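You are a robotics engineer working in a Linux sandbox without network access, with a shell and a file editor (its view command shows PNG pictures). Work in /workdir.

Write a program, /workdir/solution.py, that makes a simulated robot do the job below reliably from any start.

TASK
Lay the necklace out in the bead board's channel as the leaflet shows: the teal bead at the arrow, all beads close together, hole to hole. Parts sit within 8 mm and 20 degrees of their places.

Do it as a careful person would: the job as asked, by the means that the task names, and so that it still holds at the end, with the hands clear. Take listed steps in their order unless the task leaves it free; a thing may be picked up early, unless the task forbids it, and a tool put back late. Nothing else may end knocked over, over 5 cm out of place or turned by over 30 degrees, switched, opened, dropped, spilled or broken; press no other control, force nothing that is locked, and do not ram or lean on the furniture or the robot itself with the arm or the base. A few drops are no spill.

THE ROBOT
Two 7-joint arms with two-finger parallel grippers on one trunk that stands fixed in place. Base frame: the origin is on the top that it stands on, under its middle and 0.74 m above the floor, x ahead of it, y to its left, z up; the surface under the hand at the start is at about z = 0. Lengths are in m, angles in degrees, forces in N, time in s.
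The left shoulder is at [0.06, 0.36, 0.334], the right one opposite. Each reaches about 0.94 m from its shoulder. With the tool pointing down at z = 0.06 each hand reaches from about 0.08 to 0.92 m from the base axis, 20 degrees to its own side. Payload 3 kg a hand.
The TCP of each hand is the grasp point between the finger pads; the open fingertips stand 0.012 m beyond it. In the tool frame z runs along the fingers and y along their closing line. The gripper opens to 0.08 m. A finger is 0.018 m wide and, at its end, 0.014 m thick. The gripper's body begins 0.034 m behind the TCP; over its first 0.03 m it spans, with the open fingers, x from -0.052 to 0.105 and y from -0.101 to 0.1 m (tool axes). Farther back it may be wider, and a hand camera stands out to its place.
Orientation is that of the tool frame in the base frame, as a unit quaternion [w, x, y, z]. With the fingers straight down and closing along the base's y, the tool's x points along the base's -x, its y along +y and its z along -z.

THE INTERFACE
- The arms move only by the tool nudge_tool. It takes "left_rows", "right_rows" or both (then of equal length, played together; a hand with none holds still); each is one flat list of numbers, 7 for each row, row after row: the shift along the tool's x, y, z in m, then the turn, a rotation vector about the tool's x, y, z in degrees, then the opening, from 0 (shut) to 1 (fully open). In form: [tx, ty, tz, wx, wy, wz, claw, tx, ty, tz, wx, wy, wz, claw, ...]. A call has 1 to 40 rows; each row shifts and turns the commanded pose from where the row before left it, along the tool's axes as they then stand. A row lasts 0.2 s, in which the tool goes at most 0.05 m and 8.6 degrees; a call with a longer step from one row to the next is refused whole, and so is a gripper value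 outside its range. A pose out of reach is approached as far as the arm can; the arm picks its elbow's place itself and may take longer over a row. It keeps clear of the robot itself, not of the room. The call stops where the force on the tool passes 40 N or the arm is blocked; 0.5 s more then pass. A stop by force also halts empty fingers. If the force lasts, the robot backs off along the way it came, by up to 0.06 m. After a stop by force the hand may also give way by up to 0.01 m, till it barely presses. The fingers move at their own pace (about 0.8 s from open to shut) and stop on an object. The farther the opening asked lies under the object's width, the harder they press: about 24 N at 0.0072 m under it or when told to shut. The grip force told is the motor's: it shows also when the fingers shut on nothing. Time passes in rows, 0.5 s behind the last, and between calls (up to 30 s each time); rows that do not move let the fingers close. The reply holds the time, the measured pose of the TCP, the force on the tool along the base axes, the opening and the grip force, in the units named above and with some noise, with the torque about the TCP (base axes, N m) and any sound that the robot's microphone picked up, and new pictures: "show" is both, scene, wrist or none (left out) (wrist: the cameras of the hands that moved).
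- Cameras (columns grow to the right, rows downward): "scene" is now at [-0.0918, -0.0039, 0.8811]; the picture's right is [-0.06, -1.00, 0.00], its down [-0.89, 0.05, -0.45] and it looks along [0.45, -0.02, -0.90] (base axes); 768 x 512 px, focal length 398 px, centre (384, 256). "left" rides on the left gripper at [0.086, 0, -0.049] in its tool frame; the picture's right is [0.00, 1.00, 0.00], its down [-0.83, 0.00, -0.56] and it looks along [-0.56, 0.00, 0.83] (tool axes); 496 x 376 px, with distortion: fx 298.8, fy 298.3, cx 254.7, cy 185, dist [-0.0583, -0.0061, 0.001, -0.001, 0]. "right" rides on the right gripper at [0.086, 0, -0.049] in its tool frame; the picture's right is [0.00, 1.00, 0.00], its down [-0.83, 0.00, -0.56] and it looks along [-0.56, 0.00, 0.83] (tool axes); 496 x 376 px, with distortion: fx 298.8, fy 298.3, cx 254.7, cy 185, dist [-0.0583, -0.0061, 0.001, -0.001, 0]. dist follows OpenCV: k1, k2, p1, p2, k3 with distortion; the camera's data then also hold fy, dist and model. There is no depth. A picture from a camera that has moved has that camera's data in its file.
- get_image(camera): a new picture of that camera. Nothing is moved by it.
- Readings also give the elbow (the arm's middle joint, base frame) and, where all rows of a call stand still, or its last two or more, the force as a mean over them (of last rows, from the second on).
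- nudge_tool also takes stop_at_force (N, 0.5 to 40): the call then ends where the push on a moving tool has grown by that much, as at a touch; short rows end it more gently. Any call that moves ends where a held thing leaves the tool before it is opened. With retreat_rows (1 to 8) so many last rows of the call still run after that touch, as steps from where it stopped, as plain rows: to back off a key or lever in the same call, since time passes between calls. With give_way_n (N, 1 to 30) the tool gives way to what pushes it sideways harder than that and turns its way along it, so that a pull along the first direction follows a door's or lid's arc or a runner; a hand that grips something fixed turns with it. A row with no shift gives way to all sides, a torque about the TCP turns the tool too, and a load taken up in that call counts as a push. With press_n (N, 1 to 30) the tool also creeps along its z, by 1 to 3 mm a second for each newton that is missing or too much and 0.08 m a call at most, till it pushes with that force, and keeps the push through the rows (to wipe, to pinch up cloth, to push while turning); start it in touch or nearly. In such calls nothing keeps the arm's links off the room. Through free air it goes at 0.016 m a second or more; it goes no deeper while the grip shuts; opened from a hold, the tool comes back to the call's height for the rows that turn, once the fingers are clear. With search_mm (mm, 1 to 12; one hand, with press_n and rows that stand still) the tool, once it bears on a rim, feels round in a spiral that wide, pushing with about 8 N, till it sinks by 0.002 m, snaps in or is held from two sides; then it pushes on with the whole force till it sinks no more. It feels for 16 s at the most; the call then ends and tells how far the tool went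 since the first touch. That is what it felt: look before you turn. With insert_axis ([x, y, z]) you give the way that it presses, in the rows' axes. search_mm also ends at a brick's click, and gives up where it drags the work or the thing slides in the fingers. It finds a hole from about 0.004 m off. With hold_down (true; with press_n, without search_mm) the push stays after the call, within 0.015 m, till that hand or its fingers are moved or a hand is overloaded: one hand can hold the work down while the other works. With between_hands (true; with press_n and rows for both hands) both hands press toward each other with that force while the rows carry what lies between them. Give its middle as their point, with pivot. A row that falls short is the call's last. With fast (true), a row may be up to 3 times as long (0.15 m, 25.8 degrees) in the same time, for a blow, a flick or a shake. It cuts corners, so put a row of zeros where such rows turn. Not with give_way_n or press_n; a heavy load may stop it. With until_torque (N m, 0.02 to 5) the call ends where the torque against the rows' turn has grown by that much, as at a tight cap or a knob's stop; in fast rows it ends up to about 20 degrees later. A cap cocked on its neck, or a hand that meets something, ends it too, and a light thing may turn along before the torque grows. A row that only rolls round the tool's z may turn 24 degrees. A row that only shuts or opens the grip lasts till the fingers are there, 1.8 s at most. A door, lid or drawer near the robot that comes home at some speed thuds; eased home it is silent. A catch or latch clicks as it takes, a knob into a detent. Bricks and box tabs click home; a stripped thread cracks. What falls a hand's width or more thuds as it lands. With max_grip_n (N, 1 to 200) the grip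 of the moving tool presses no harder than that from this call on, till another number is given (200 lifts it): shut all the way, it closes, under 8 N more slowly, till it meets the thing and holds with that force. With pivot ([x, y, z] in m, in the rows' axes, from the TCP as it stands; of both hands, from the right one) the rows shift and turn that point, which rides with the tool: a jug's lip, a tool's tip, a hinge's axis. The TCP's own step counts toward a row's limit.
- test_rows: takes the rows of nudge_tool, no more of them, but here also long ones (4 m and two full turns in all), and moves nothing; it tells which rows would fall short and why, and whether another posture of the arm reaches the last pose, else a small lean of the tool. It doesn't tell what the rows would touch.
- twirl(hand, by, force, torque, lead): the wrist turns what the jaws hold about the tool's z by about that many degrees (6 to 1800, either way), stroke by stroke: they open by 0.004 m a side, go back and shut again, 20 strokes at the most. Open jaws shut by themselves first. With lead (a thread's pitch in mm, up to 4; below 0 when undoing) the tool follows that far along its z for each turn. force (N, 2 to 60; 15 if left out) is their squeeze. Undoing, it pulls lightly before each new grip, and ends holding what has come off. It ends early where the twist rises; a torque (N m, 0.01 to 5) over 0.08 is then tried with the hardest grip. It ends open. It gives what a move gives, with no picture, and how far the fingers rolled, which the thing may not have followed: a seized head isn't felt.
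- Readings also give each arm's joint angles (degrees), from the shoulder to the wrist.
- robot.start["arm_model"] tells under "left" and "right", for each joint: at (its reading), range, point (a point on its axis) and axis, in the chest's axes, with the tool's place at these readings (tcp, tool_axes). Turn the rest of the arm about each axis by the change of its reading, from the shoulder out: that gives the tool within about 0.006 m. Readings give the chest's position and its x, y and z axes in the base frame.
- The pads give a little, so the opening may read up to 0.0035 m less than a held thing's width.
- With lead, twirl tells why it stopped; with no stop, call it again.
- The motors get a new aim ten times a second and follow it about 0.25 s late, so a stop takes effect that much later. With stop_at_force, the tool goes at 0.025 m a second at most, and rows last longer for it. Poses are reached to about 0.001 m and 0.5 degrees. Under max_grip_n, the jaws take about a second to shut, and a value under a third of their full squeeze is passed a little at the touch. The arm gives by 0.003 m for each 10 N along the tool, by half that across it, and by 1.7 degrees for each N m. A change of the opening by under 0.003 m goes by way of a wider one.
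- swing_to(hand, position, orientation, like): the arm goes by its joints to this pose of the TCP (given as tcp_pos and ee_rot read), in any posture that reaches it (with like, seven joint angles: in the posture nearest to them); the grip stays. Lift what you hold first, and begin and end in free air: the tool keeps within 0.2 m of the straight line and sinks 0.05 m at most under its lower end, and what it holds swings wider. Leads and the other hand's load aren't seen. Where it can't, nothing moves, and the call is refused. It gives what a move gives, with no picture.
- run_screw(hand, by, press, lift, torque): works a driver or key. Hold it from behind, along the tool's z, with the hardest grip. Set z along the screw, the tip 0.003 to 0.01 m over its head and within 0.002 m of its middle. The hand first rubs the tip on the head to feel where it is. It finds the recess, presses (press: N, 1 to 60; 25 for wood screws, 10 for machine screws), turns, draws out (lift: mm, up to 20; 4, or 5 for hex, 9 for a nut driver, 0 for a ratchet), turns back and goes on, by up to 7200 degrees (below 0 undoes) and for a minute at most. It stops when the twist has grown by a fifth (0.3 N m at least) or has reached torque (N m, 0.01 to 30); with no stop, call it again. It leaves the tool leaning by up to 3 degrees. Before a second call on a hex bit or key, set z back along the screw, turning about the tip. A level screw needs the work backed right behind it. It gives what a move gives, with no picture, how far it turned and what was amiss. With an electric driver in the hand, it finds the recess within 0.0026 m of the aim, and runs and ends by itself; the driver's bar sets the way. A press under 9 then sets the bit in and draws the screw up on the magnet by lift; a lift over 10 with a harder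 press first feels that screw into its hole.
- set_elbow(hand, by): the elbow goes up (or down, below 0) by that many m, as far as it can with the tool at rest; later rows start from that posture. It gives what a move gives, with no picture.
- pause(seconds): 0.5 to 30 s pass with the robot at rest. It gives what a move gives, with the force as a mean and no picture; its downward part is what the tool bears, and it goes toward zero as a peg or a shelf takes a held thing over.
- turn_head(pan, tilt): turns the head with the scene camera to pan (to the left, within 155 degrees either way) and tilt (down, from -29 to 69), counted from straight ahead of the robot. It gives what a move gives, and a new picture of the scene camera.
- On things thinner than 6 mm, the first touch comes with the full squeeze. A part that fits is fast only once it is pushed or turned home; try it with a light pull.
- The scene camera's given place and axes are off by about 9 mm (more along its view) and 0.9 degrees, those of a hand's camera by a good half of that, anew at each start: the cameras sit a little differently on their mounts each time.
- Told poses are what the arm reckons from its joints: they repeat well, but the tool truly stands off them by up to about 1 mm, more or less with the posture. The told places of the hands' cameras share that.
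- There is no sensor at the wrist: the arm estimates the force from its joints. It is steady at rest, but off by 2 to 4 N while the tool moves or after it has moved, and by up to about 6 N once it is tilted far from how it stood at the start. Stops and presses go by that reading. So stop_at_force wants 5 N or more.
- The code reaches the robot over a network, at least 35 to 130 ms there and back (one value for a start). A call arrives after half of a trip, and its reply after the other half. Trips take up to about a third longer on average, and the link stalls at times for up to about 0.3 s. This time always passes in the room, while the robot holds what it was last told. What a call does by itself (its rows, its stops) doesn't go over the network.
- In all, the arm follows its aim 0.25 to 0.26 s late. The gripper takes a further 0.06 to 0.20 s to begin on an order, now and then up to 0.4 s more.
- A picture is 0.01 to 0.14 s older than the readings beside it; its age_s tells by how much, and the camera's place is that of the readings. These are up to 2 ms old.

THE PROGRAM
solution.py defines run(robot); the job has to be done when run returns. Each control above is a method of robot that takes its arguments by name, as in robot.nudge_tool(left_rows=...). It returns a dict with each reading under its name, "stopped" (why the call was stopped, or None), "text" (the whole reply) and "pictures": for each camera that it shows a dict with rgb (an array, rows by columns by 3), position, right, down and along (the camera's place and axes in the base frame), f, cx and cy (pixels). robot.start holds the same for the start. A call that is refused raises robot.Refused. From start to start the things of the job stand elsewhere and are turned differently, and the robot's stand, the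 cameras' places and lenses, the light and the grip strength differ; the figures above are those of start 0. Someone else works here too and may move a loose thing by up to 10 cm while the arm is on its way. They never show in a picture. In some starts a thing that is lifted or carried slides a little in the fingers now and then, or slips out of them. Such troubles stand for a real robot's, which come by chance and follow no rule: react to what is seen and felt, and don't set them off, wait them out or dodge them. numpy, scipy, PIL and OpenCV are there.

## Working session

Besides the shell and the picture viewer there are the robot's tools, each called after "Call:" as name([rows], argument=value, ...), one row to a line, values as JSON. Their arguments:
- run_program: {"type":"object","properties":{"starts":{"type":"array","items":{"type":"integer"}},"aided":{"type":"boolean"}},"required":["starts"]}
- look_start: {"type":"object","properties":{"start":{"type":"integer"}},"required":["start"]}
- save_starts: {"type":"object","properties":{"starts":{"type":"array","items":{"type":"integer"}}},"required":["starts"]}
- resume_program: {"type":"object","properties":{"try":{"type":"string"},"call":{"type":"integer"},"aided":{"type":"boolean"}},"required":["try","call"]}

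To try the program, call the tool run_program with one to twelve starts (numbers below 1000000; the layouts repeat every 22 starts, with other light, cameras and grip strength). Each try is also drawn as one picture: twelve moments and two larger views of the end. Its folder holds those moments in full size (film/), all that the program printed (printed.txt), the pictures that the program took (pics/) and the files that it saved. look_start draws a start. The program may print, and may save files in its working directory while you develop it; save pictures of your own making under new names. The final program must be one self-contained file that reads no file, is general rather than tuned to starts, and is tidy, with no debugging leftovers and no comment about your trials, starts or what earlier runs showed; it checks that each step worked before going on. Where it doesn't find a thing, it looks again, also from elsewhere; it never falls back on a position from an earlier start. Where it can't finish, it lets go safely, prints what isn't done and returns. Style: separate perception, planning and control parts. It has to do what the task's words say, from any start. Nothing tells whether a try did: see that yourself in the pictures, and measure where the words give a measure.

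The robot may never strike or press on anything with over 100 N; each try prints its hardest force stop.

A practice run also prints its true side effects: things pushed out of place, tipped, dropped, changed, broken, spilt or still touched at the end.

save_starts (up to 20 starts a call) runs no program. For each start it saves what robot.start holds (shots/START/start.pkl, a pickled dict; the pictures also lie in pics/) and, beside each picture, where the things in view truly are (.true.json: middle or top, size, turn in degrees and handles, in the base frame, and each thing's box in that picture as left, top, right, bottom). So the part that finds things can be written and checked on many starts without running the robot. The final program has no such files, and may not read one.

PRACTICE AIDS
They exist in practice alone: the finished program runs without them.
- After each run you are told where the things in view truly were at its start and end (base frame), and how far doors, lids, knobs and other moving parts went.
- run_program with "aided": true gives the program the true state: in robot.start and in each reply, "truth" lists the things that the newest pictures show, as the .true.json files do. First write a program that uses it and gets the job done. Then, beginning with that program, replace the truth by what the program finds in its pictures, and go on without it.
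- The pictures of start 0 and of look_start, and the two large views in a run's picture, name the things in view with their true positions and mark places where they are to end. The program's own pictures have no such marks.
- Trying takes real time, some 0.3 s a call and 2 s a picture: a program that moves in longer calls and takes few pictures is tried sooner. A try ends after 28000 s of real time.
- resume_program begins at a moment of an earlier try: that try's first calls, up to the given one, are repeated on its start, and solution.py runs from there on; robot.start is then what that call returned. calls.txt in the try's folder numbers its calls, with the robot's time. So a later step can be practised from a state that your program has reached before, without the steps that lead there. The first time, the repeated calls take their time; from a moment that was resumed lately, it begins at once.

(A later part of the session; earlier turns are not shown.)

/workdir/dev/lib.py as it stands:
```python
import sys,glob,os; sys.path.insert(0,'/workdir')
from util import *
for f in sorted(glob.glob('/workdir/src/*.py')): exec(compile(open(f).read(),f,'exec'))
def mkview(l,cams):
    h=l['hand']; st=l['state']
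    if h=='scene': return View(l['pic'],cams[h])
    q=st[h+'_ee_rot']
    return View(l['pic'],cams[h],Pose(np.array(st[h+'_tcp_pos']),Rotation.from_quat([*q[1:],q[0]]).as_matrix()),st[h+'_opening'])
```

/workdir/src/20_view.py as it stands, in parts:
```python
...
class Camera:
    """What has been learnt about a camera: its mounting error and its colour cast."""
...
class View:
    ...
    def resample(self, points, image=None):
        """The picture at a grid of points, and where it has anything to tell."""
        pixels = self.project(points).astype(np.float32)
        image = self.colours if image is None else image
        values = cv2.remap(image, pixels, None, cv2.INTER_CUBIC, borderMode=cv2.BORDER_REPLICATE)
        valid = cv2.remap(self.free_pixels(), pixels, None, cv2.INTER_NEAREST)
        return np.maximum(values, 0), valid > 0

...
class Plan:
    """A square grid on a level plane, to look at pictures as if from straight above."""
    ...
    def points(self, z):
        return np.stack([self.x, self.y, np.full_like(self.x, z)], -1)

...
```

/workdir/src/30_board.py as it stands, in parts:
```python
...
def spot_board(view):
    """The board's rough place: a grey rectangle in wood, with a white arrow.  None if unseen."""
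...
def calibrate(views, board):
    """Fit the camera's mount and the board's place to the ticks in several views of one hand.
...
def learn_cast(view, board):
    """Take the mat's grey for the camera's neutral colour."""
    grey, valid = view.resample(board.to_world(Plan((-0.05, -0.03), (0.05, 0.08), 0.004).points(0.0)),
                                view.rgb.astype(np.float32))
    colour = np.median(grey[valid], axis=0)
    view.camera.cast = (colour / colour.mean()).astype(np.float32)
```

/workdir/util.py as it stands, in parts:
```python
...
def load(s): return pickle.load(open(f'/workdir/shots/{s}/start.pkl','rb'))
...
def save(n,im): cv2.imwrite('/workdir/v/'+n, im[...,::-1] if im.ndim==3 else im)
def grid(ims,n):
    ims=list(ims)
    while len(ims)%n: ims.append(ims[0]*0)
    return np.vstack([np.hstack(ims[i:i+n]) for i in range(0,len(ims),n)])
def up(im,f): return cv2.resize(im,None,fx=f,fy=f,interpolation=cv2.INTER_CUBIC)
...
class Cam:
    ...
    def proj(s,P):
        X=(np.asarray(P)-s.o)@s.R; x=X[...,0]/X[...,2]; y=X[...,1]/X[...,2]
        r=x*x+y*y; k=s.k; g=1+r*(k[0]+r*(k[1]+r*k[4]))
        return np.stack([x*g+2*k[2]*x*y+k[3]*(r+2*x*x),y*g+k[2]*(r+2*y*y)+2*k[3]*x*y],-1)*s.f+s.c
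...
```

```bash
cd /workdir/runs/008_start0 && cut -c1-260 log.txt | head -70; tail -n +60 calls.txt | cut -c1-200 | head -30
```

```text
teal right {'name': 'large teal barrel bead', 'centre': [0.109, 0.111, 0.014], 'size': [0.032, 0.028, 0.028], 'yaw': -147.0, 'tilt': 0, 'foot_top_z': [0.0, 0.028]}
  hover ([-0.4, 0.3, 1.2], [0.2, -0.2, -0.2])
  above t 13.4 ([0.4, -0.2, 0.5], [0.1, 0.1, 0.0]) None 0.044 0.1 [0.1, -0.4, 0.5]
  again t 14.2 ([0.2, -0.3, 0.1], [0.1, 0.1, 0.0]) None 0.044 0.0 [0.0, -0.6, -0.3]
  down t 15.3 ([-0.5, 0.3, -0.1], [-0.1, 0.1, -0.1]) None 0.044 0.0 [-0.2, 0.8, -0.9]
  shut t 16.6 ([0.2, 0.2, 0.0], [0.3, -0.3, 0.0]) None 0.0266 23.7 [0.4, 0.1, -1.0]
  lift t 17.6 ([-0.3, -0.2, -0.3], [-0.4, 0.0, 0.3]) None 0.0266 23.9 [0.4, 0.5, -2.1]
  held [{'name': 'large teal barrel bead', 'centre': [0.108, 0.109, 0.077], 'size': [0.032, 0.028, 0.028], 'yaw': -147.0, 'tilt': 5, 'foot_top_z': [0.061, 0.092]}]
  carry ([0.3, 0.6, 0.3], [0.0, 0.3, -0.3]) goal [ 0.1662 -0.0639  0.0399] -98.0
  near t 22.4 ([0.5, 0.0, -0.2], [0.1, -0.3, 0.3]) None 0.0266 23.8 [-0.2, 0.4, -1.6]
  again t 23.2 ([-0.4, 0.0, -0.0], [0.1, -0.3, 0.3]) None 0.0266 24.1 [0.9, 1.0, -1.7]
  seat t 24.0 ([0.2, -0.2, 0.2], [-0.4, 0.3, -0.1]) None 0.0266 24.1 [0.4, -1.1, 0.6]
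  seat [{'name': 'large teal barrel bead', 'centre': [0.167, -0.063, 0.032], 'size': [0.032, 0.028, 0.028], 'yaw': 82.0, 'tilt': 5, 'foot_top_z': [0.017, 0.048]}]
  open t 25.3 ([0.1, -0.2, 0.2], [0.1, 0.2, -0.1]) None 0.0334 0.2 [0.7, -0.1, -1.1]
  open [{'name': 'large teal barrel bead', 'centre': [0.167, -0.063, 0.032], 'size': [0.032, 0.028, 0.028], 'yaw': 82.0, 'tilt': 5, 'foot_top_z': [0.017, 0.047]}]
  up t 26.3 ([-0.1, 0.2, -0.6], [0.1, -0.3, -0.2]) None 0.0334 0.1 [-0.3, 0.8, -1.0]
  placed [{'name': 'large teal barrel bead', 'centre': [0.167, -0.063, 0.032], 'size': [0.032, 0.028, 0.028], 'yaw': 82.0, 'tilt': 5, 'foot_top_z': [0.017, 0.047]}]
gold right {'name': 'gold melon bead', 'centre': [0.272, 0.167, 0.019], 'size': [0.017, 0.02, 0.02], 'yaw': -89.0, 'tilt': 0, 'foot_top_z': [0.009, 0.029]}
  hover ([1.2, -0.6, -0.4], [-0.4, 0.6, 0.4])
  above t 29.0 ([0.0, 0.5, 0.3], [0.2, -0.4, 0.0]) None 0.0355 0.1 [-0.2, 0.7, -0.8]
  again t 29.8 ([0.2, 0.4, 0.4], [-0.3, -0.0, 0.1]) None 0.0355 0.0 [-0.4, 0.4, -0.3]
  down t 31.0 ([-0.4, -0.6, -0.5], [0.2, 0.1, -0.5]) None 0.0355 0.0 [0.3, 1.1, -0.5]
  shut t 32.3 ([0.5, 0.2, 0.5], [0.3, 0.0, 0.1]) None 0.0187 24.3 [1.4, -0.4, -0.1]
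  lift t 33.3 ([-0.3, -0.1, 0.3], [-0.2, 0.1, 0.1]) None 0.0187 23.5 [-0.2, 1.4, -1.2]
  held [{'name': 'gold melon bead', 'centre': [0.272, 0.168, 0.078], 'size': [0.017, 0.02, 0.02], 'yaw': -89.0, 'tilt': 3, 'foot_top_z': [0.068, 0.089]}, {'name': 'gold melon bead', 'centre': [0.273, 0.112, 0.019], 'size': [0.017, 0.02, 0.02], 'yaw': -89.0, 't
  carry ([0.7, -0.7, -1.7], [0.0, -0.2, 0.3]) goal [ 0.1667 -0.0904  0.0355] -80.0697913523766
  near t 38.1 ([0.4, 0.8, 0.4], [0.0, -0.2, -0.2]) None 0.0187 24.0 [0.8, 0.7, -0.6]
  again t 38.9 ([-0.6, -0.3, -0.7], [0.1, -0.1, -0.2]) None 0.0187 24.0 [1.3, 1.0, -0.2]
  seat t 39.8 ([-0.6, 0.7, -0.0], [-0.1, 0.2, 0.3]) None 0.0187 23.9 [-0.3, 0.1, -0.6]
  seat [{'name': 'gold melon bead', 'centre': [0.167, -0.089, 0.028], 'size': [0.017, 0.02, 0.02], 'yaw': -80.0, 'tilt': 3, 'foot_top_z': [0.018, 0.039]}, {'name': 'gold melon bead', 'centre': [0.273, 0.112, 0.019], 'size': [0.017, 0.02, 0.02], 'yaw': -89.0, '
  open t 41.1 ([0.3, -0.2, 0.3], [0.1, -0.1, -0.2]) None 0.0258 0.1 [0.1, 0.7, -0.8]
  open [{'name': 'gold melon bead', 'centre': [0.167, -0.09, 0.028], 'size': [0.017, 0.02, 0.02], 'yaw': -81.0, 'tilt': 7, 'foot_top_z': [0.016, 0.039]}, {'name': 'gold melon bead', 'centre': [0.273, 0.112, 0.019], 'size': [0.017, 0.02, 0.02], 'yaw': -89.0, 't
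  up t 42.1 ([-0.1, -0.4, 0.0], [0.0, -0.2, -0.2]) None 0.0258 0.1 [0.7, 0.7, -1.2]
  placed [{'name': 'gold melon bead', 'centre': [0.167, -0.09, 0.028], 'size': [0.017, 0.02, 0.02], 'yaw': -81.0, 'tilt': 7, 'foot_top_z': [0.016, 0.039]}, {'name': 'gold melon bead', 'centre': [0.273, 0.112, 0.019], 'size': [0.017, 0.02, 0.02], 'yaw': -89.0, 
gold right {'name': 'gold melon bead', 'centre': [0.273, 0.111, 0.019], 'size': [0.017, 0.02, 0.02], 'yaw': -89.0, 'tilt': 0, 'foot_top_z': [0.009, 0.029]}
  hover ([0.8, -0.2, -0.8], [-0.1, 0.4, 0.1])
  above t 44.8 ([0.7, -0.6, 0.1], [0.0, -0.2, 0.2]) None 0.0357 0.0 [-0.2, 1.0, -0.2]
  again t 45.6 ([-0.6, 0.8, 0.6], [0.0, -0.2, 0.2]) None 0.0357 0.1 [0.7, 1.3, -1.0]
  down t 46.8 ([0.5, 0.0, -0.8], [0.0, -0.2, -0.5]) None 0.0357 0.1 [0.5, -0.8, 0.6]
  shut t 48.1 ([-0.4, 0.0, 0.1], [-0.1, 0.2, 0.2]) None 0.0187 24.4 [-0.2, -0.1, -0.8]
  lift t 49.1 ([-0.6, -0.7, 0.3], [0.0, 0.0, 0.0]) None 0.0187 24.4 [0.1, 0.5, -1.2]
  held [{'name': 'gold melon bead', 'centre': [0.167, -0.09, 0.028], 'size': [0.017, 0.02, 0.02], 'yaw': -81.0, 'tilt': 7, 'foot_top_z': [0.016, 0.039]}, {'name': 'gold melon bead', 'centre': [0.273, 0.111, 0.078], 'size': [0.017, 0.02, 0.02], 'yaw': -89.0, 't
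  carry ([1.2, 0.3, -0.8], [0.2, -0.1, 0.1]) goal [ 0.1739 -0.0386  0.0355] -115.9302086476234
  near t 51.6 ([-0.2, 0.9, 0.6], [-0.1, 0.2, -0.0]) None 0.0187 23.6 [0.4, 0.2, 0.3]
  again t 52.3 ([-0.3, -0.4, -0.2], [0.3, 0.0, -0.0]) None 0.0187 23.6 [0.6, 0.9, 0.1]
  seat t 53.1 ([-0.5, -0.4, 0.1], [-0.4, -0.2, -0.0]) None 0.0187 24.0 [-0.2, 0.5, -0.6]
  seat [{'name': 'gold melon bead', 'centre': [0.168, -0.092, 0.028], 'size': [0.017, 0.02, 0.02], 'yaw': -84.0, 'tilt': 5, 'foot_top_z': [0.016, 0.039]}, {'name': 'gold melon bead', 'centre': [0.175, -0.039, 0.028], 'size': [0.017, 0.02, 0.02], 'yaw': -116.0,
  open t 54.4 ([0.4, 0.5, -0.0], [0.3, 0.0, -0.0]) None 0.0258 0.0 [-0.5, -0.8, 1.0]
  open [{'name': 'gold melon bead', 'centre': [0.168, -0.092, 0.028], 'size': [0.017, 0.02, 0.02], 'yaw': -84.0, 'tilt': 5, 'foot_top_z': [0.017, 0.039]}, {'name': 'gold melon bead', 'centre': [0.175, -0.037, 0.028], 'size': [0.017, 0.02, 0.02], 'yaw': -115.0,
  up t 55.6 ([-0.2, -0.4, 0.2], [-0.2, 0.1, -0.0]) None 0.0258 0.0 [1.1, 0.8, -1.6]
  placed [{'name': 'gold melon bead', 'centre': [0.168, -0.092, 0.028], 'size': [0.017, 0.02, 0.02], 'yaw': -84.0, 'tilt': 5, 'foot_top_z': [0.017, 0.039]}, {'name': 'gold melon bead', 'centre': [0.175, -0.037, 0.028], 'size': [0.017, 0.02, 0.02], 'yaw': -115.
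red right {'name': 'red barrel bead', 'centre': [0.21, 0.215, 0.025], 'size': [0.024, 0.024, 0.024], 'yaw': -63.0, 'tilt': 0, 'foot_top_z': [0.013, 0.037]}
  hover ([0.8, 0.1, -0.7], [-0.2, 0.3, -0.1])
  above t 59.3 ([0.2, 0.2, 0.9], [0.2, -0.4, 0.1]) None 0.0397 0.1 [-0.1, -0.1, -0.1]
  again t 60.1 ([0.4, 0.2, -0.4], [-0.0, 0.2, 0.1]) None 0.0397 0.1 [0.4, -0.3, 0.1]
  down t 61.0 ([0.0, -0.1, -0.4], [-0.1, 0.1, 0.1]) None 0.0397 0.0 [0.2, 0.6, -0.8]
  shut t 62.3 ([-0.4, -0.1, 0.7], [-0.1, 0.1, 0.1]) None 0.0227 24.2 [-0.8, 1.0, -0.9]
  lift t 63.5 ([0.4, 0.1, -0.3], [0.8, -0.1, 0.1]) None 0.0227 23.8 [0.6, 0.2, -1.4]
  held [{'name': 'red barrel bead', 'centre': [0.211, 0.215, 0.077], 'size': [0.024, 0.024, 0.024], 'yaw': -63.0, 'tilt': 12, 'foot_top_z': [0.062, 0.091]}, {'name': 'red barrel bead', 'centre': [0.207, -0.356, 0.025], 'size': [0.024, 0.024, 0.024], 'yaw': -70
  carry ([3.1, 6.4, 1.1], [-0.3, 0.0, -0.4]) goal [ 0.1734 -0.1118  0.0377] -64.90326148126655
  near t 66.9 ([3.1, 7.3, 43.5], [-0.3, 0.0, -0.5]) None 0.0227 24.1 [0.3, 0.2, -1.1]
  again t 67.7 ([3.2, 7.2, 43.4], [-0.3, 0.2, -0.5]) None 0.0227 24.4 [0.5, 0.0, -0.8]
  seat t 68.5 ([3.2, 7.3, 47.4], [-0.3, 0.2, -0.5]) None 0.0227 23.9 [0.5, -0.2, -0.7]
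  seat [{'name': 'red barrel bead', 'centre': [0.176, -0.105, 0.077], 'size': [0.024, 0.024, 0.024], 'yaw': -65.0, 'tilt': 11, 'foot_top_z': [0.063, 0.091]}, {'name': 'red barrel bead', 'centre': [0.207, -0.356, 0.025], 'size': [0.024, 0.024, 0.024], 'yaw': -7
  open t 69.8 ([3.2, 7.3, 47.4], [-0.3, 0.2, -0.5]) None 0.0298 0.0 [0.5, -0.7, -0.9]
  open [{'name': 'red barrel bead', 'centre': [0.172, -0.217, 0.012], 'size': [0.024, 0.024, 0.024], 'yaw': 43.0, 'tilt': 146, 'foot_top_z': [-0.005, 0.028]}, {'name': 'red barrel bead', 'centre': [0.207, -0.356, 0.025], 'size': [0.024, 0.024, 0.024], 'yaw': -
  up t 70.6 ([3.2, 7.3, 0.1], [-0.3, 0.2, -0.5]) None 0.0298 0.1 [0.7, -0.5, -1.1]
  placed [{'name': 'red barrel bead', 'centre': [0.172, -0.217, 0.012], 'size': [0.024, 0.024, 0.024], 'yaw': 43.0, 'tilt': 146, 'foot_top_z': [-0.005, 0.028]}, {'name': 'red barrel bead', 'centre': [0.207, -0.356, 0.025], 'size': [0.024, 0.024, 0.024], 'yaw':
red left {'name': 'red barrel bead', 'centre': [0.207, -0.356, 0.025], 'size': [0.024, 0.024, 0.024], 'yaw': -70.0, 'tilt': 0, 'foot_top_z': [0.013, 0.037]}
  hover ([142.5, 207.4, 76.3], [0.0, 0.3, -14.8])
60 53.2 s get_image
61 54.4 s nudge_tool
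62 54.5 s get_image
63 55.6 s nudge_tool
64 55.7 s get_image
65 58.5 s nudge_tool
66 59.3 s nudge_tool
67 59.3 s get_image
68 60.1 s nudge_tool
69 61.0 s nudge_tool
70 61.0 s get_image
71 62.3 s nudge_tool
72 62.4 s get_image
73 63.5 s nudge_tool
74 63.5 s get_image
75 66.2 s nudge_tool
76 66.9 s nudge_tool
77 67.7 s nudge_tool
78 67.7 s get_image
79 68.5 s nudge_tool
80 68.5 s get_image
81 69.8 s nudge_tool
82 69.9 s get_image
83 70.6 s nudge_tool
84 70.7 s get_image
85 71.4 s nudge_tool
86 73.6 s nudge_tool
87 77.6 s nudge_tool
88 80.0 s nudge_tool
89 80.0 s get_image
```

View /workdir/runs/008_start0/film.png

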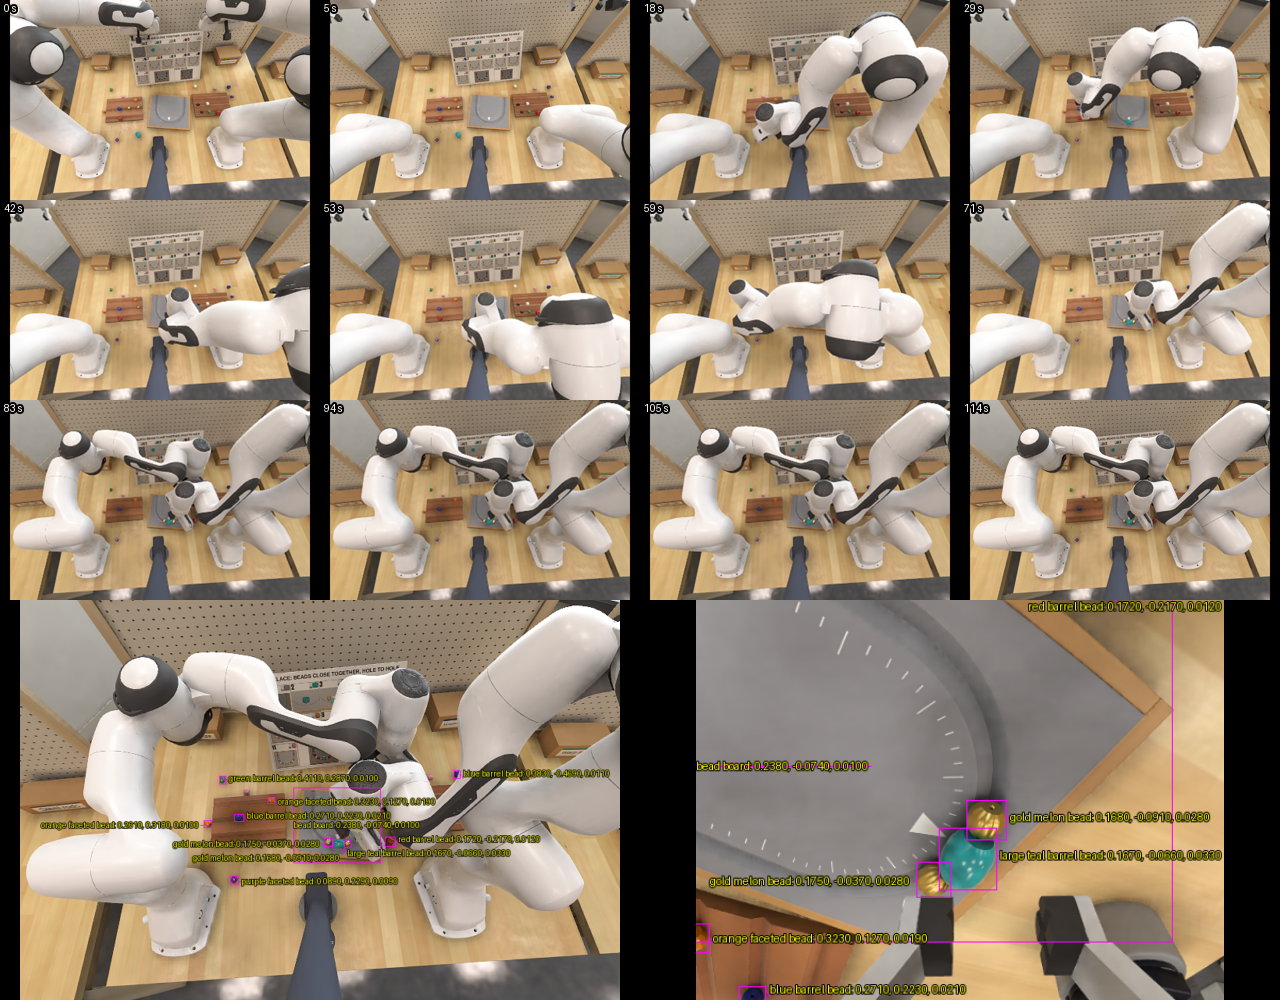

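```bash
cd /workdir/dev && cat > show2.py <<'E'
from lib import *
L=pickle.load(open('/workdir/runs/008_start0/log.pkl','rb'))
for l in L[1:36]:
    st=l['state'];h=l['hand']
    if l['tag'][0] in('above','held','near','placed'): print(l['tag'][0],h,st[h+'_tcp_pos'],st[h+'_joint angles'],st[h+'_elbow'])
print(L[26]['state']['text'])
print(L[28]['state']['text'])
d=load(0); print(d['arm_model']['right']); print(d.keys())
ims=[l['pic']['rgb'] for l in L[1:25]]
save('a.png',grid(ims[:16],4))
E
python show2.py
```

```text
above right [0.1094, 0.1108, 0.0525] [58.0, 22.9, 21.9, 140.4, -25.8, 19.7, -110.3] [0.136, -0.1791, 0.595]
held right [0.1087, 0.1108, 0.0847] [53.5, 18.0, 27.6, 141.4, -21.2, 24.3, -113.3] [0.1291, -0.2029, 0.6118]
near right [0.1658, -0.0639, 0.0439] [64.0, 9.6, 2.1, 168.8, -15.3, 1.4, -0.4] [0.116, -0.238, 0.6318]
placed right [0.1661, -0.0637, 0.0844] [54.4, -1.9, 16.8, 171.0, 3.1, 10.5, -14.0] [0.0799, -0.2899, 0.6521]
above right [0.272, 0.1675, 0.0573] [54.6, 30.7, 12.6, 122.4, -14.1, 27.7, -13.1] [0.1792, -0.162, 0.564]
held right [0.2717, 0.1669, 0.0853] [52.8, 27.2, 14.6, 122.9, -12.4, 31.5, -14.4] [0.174, -0.1759, 0.5791]
near right [0.1661, -0.0907, 0.0388] [-29.1, -27.1, 120.3, 163.7, 86.0, 23.1, -91.5] [-0.064, -0.2098, 0.596]
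placed right [0.1666, -0.0908, 0.085] [-1.2, -20.9, 88.6, 169.8, 64.0, 23.3, -74.8] [-0.049, -0.275, 0.6299]
above right [0.2737, 0.1104, 0.0571] [-55.3, -43.8, 125.0, 128.3, 60.8, 40.5, -65.5] [-0.0288, -0.113, 0.5289]
held right [0.2724, 0.1103, 0.0853] [-51.7, -41.0, 120.5, 129.5, 56.8, 42.6, -63.1] [-0.0322, -0.1281, 0.5449]
near right [0.1736, -0.039, 0.0393] [-32.0, -32.1, 120.9, 156.5, 78.7, 27.5, -48.2] [-0.0759, -0.1919, 0.5789]
placed right [0.1737, -0.039, 0.0852] [-15.6, -25.5, 101.1, 160.9, 63.0, 28.7, -37.4] [-0.063, -0.2411, 0.6122]
above right [0.2102, 0.2152, 0.0639] [-69.4, -39.1, 145.0, 115.1, 37.2, 36.8, -65.9] [0.016, -0.108, 0.536]
held right [0.2104, 0.2151, 0.0847] [-64.6, -38.3, 139.6, 115.6, 38.2, 39.5, -66.2] [0.0031, -0.1163, 0.5431]
near right [0.1766, -0.1046, 0.0851] [-59.6, 11.1, 110.5, 173.7, -44.9, 14.7, -20.4] [0.143, -0.349, 0.6499]
placed right [0.1766, -0.1045, 0.0851] [-59.6, 11.1, 110.5, 173.7, -44.8, 14.7, -20.4] [0.143, -0.349, 0.6499]
above left [0.3274, -0.1843, 0.1589] [-2.6, 83.9, 90.3, 108.2, -83.2, 88.5, 46.3] [0.3781, 0.292, 0.368]
time: 61.0
left_tcp_pos: [0.3807, 0.3798, 0.5502]
left_ee_rot: [0.0, -0.001, 1.0, 0.0]
left_force: [-0.2, -0.4, 0.4]
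left_moment: [0.01, -0.05, -0.07]
left_opening: 0.08
left_finger_force: 0.1
left_joint angles: [14.2, -40.7, -10.8, 122.7, -7.0, 97.5, 5.1]
left_elbow: [-0.0759, 0.4101, 0.6259]
right_tcp_pos: [0.21, 0.2149, 0.0326]
right_ee_rot: [0.001, 0.852, -0.523, 0.0]
right_force: [0.2, 0.6, -0.8]
right_moment: [-0.02, 0.16, 0.09]
right_opening: 0.0397
right_finger_force: 0.0
right_joint angles: [-69.0, -44.2, 145.0, 113.1, 42.4, 36.3, -68.8]
right_elbow: [0.0079, -0.0922, 0.5141]
right joints allow a turn about the tool's z of: [40.0, -150.0]
chest position: [-0.0001, -0.0001, 0.334]
chest axes: [[1.0, 0.0, 0.0], [0.0, 1.0, 0.0], [0.0, 0.0, 1.0]]
head pan, tilt: [-3.2, 63.5]
time: 63.5
left_tcp_pos: [0.3807, 0.3798, 0.5501]
left_ee_rot: [0.0, -0.001, 1.0, 0.0]
left_force: [0.1, 0.2, 1.3]
left_moment: [-0.02, -0.02, -0.06]
left_opening: 0.08
left_finger_force: 0.0
left_joint angles: [14.2, -40.7, -10.8, 122.7, -7.0, 97.5, 5.1]
left_elbow: [-0.0771, 0.4099, 0.626]
right_tcp_pos: [0.2104, 0.2151, 0.0847]
right_ee_rot: [-0.006, 0.852, -0.523, 0.003]
right_force: [0.6, 0.2, -1.4]
right_moment: [0.12, 0.14, 0.08]
right_opening: 0.0227
right_finger_force: 23.8
right_joint angles: [-64.6, -38.3, 139.6, 115.6, 38.2, 39.5, -66.2]
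right_elbow: [0.0031, -0.1163, 0.5431]
right joints allow a turn about the tool's z of: [0.0, -150.0]
chest position: [-0.0001, -0.0001, 0.334]
chest axes: [[1.0, 0.0, 0.0], [0.0, 1.0, 0.0], [0.0, 0.0, 1.0]]
head pan, tilt: [-3.2, 63.5]
{'at': [0.71, -16.92, 4.48, 137.25, 1.52, 59.59, 3.99], 'range': [[-164.0, 164.0], [-99.0, 99.0], [-164.0, 164.0], [6.0, 174.0], [-164.0, 164.0], [-33.0, 179.0], [-209.0, 119.0]], 'point': [[0.06, -0.36, 0.0], [0.06, -0.36, 0.0], [-0.032, -0.3611, 0.3024], [0.0466, -0.3537, 0.3263], [0.4185, -0.3241, 0.2033], [0.4185, -0.3241, 0.2033], [0.5063, -0.3176, 0.0964]], 'axis': [[0.0, 0.0, 1.0], [-0.0124, 0.9999, 0.0], [-0.291, -0.0036, 0.9567], [-0.087, 0.996, -0.0227], [0.8605, 0.0636, -0.5055], [-0.0737, 0.9973, 0.0001], [0.0008, 0.0002, -1.0]], 'slides': [False, False, False, False, False, False, False], 'tcp': [0.5064, -0.3175, -0.0036], 'tool_axes': [[-1.0, -0.004, -0.0008], [-0.004, 1.0, 0.0002], [0.0008, 0.0002, -1.0]]}
dict_keys(['stopped', 'text', 'time', 'left_tcp_pos', 'left_ee_rot', 'left_force', 'left_moment', 'left_opening', 'left_finger_force', 'left_joint angles', 'left_elbow', 'right_tcp_pos', 'right_ee_rot', 'right_force', 'right_moment', 'right_opening', 'right_finger_force', 'right_joint angles', 'right_elbow', 'chest position', 'chest axes', 'head pan, tilt', 'pictures', 'arm_model'])
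```

View /workdir/v/a.png

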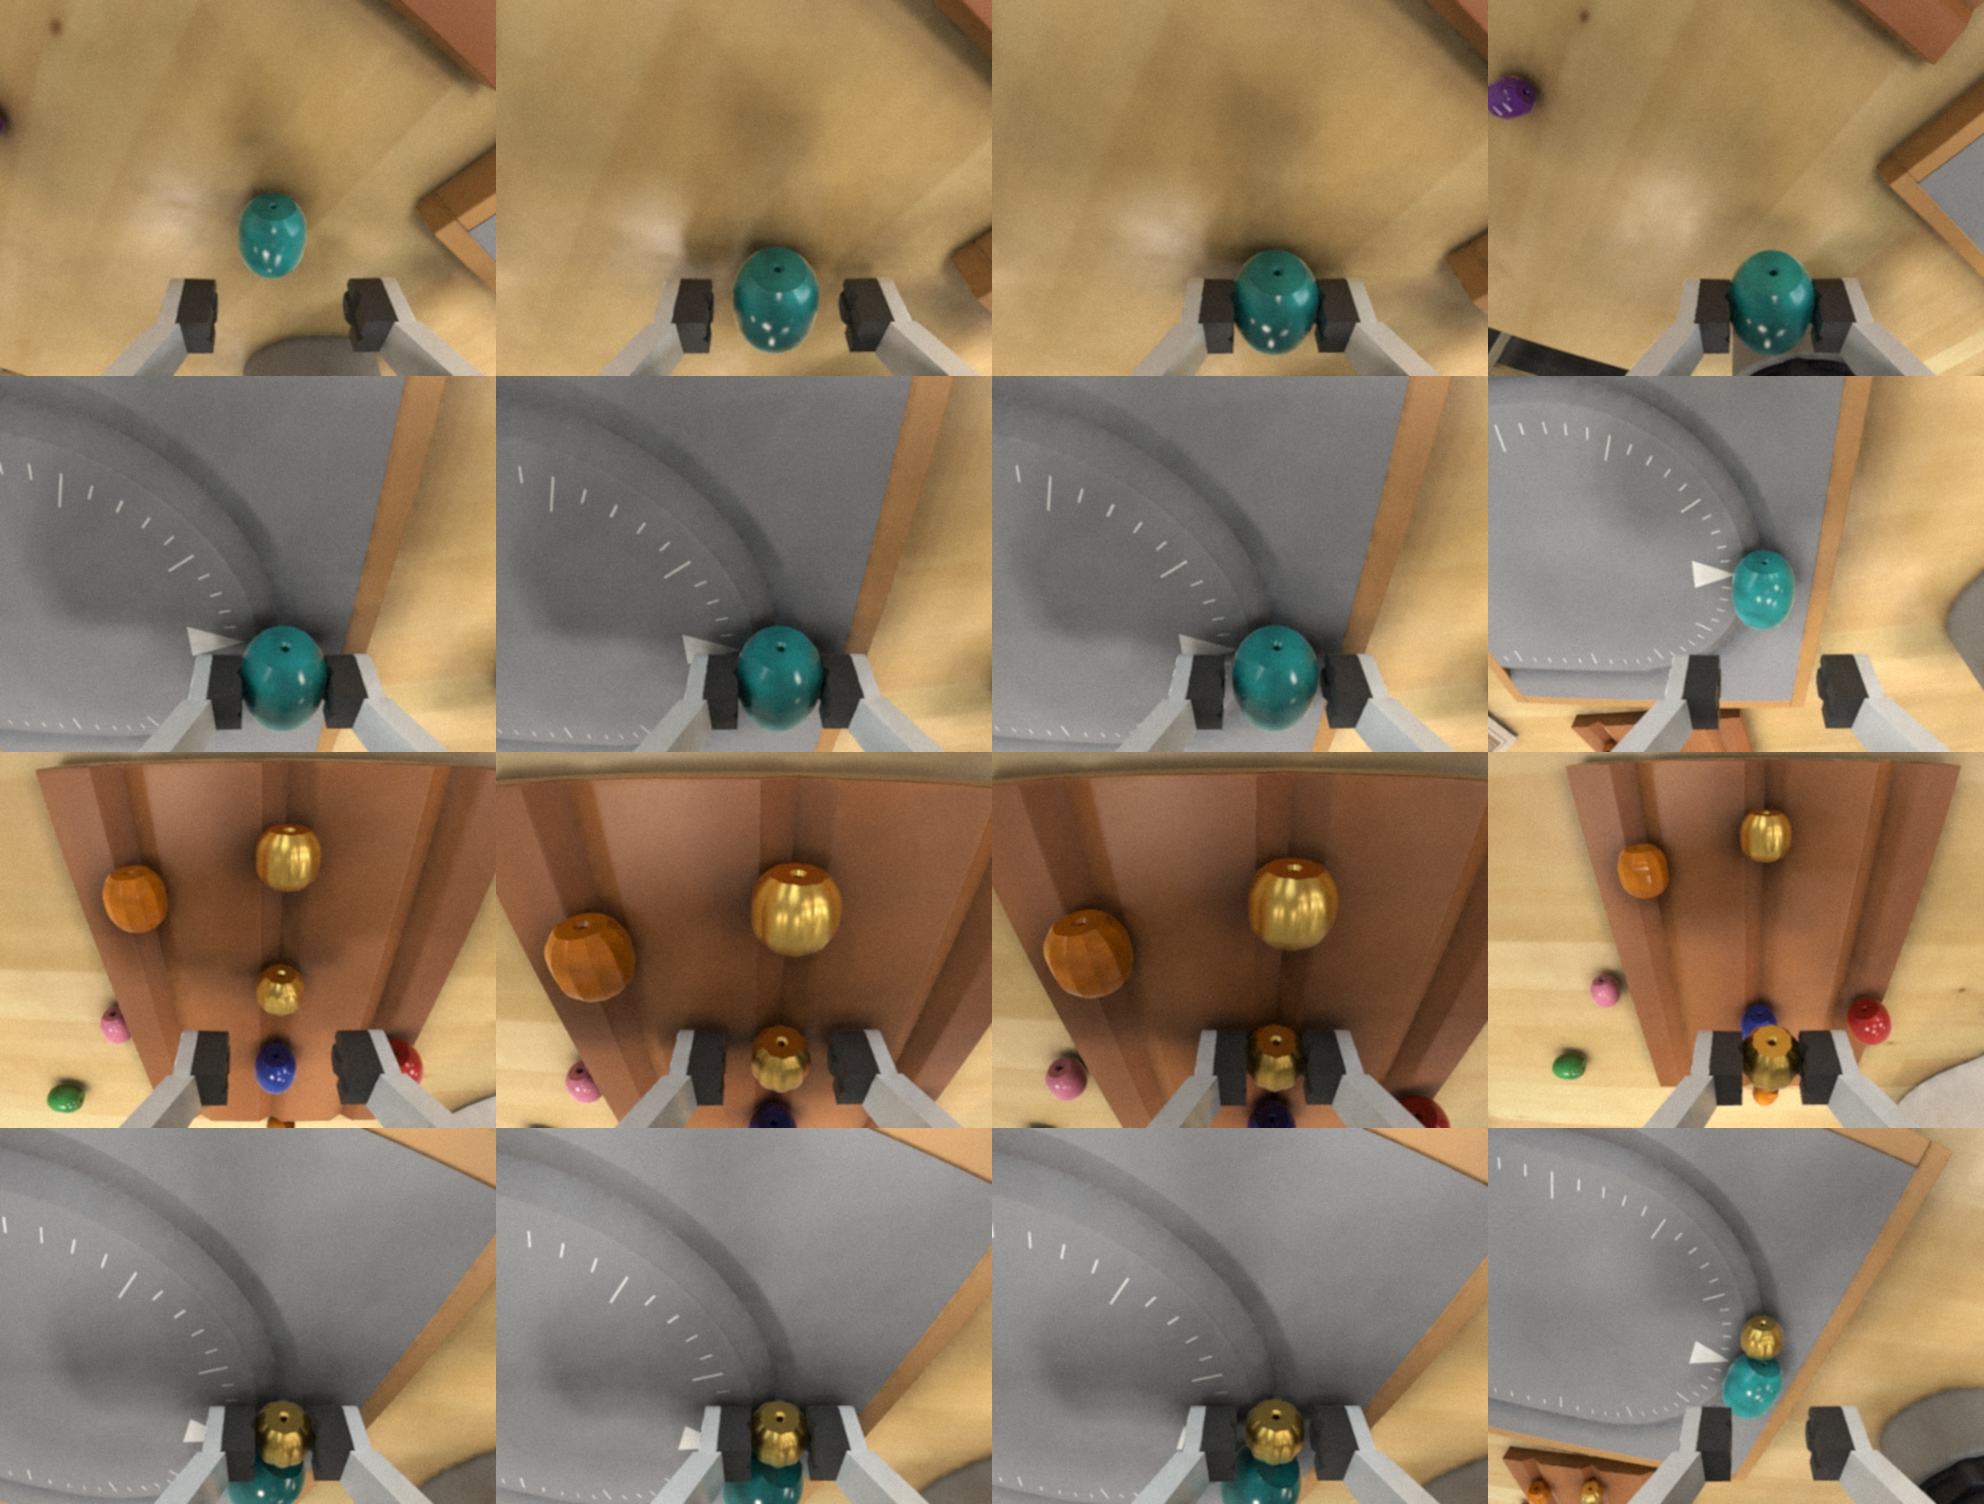

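```bash
cd /workdir/dev && cat > prep.py <<'E'
from lib import *
def prep(f):
    L=pickle.load(open(f,'rb')); cams={k:Camera() for k in('scene','left','right')}; B={}
    for h in('left','right'):
        V=[mkview(l,cams) for l in L[:-1] if l['hand']==h and l['tag']=='calib']
        b=calibrate(V,spot_board(V[0])); learn_cast(V[0],b); B[h]=b
    return L,cams,B
E
cat > show3.py <<'E'
from prep import *
out=[]
for s in (2,5,13,14):
    L,cams,B=prep(f'/workdir/runs/007_start{s}/log.pkl')
    plan=Plan((0.0,-0.6),(0.7,0.6),0.001)
    acc=[]
    for l in L[:-1]:
        if l['tag']=='survey':
            v=mkview(l,cams); rgb,ok=v.resample(plan.points(0.013)); rgb[~ok]=np.nan; acc.append(rgb)
    im=np.nan_to_num(np.nanmean(acc,0)).clip(0,255).astype(np.uint8).transpose(1,0,2)[::-1,::-1].copy()
    for k in range(0,1200,100): im[:,k]=im[:,k]//2
    for k in range(0,700,100): im[k]=im[k]//2
    out.append(im[100:])
save('a.png',cv2.resize(grid(out,2),None,fx=.8,fy=.8,interpolation=cv2.INTER_AREA))
E
python show3.py 2>/dev/null; python - <<'E'
import sys; sys.path.insert(0,'/workdir')
from util import *
ims=[]
for s in (0,1,3,7):
    d=load(s); p=d['pictures']['scene']; c=Cam(p); im=up(p['rgb'],3).copy()
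    for h in('left','right'):
        q=d[h+'_ee_rot']; R=Rot.from_quat([*q[1:],q[0]]).as_matrix(); t=np.array(d[h+'_tcp_pos'])
        for box in ([(-0.052,-0.101),(0.105,-0.101),(0.105,0.1),(-0.052,0.1)],):
            P=np.array([[x,y,-0.05] for x,y in box])@R.T+t
            cv2.polylines(im,[np.int32(c.proj(P)*3+1)],True,(255,0,0),1)
    ims.append(im[:600,600:1900])
save('b.png',cv2.resize(grid(ims,2),None,fx=.7,fy=.7,interpolation=cv2.INTER_AREA))
E
```

```text
(no output)
```

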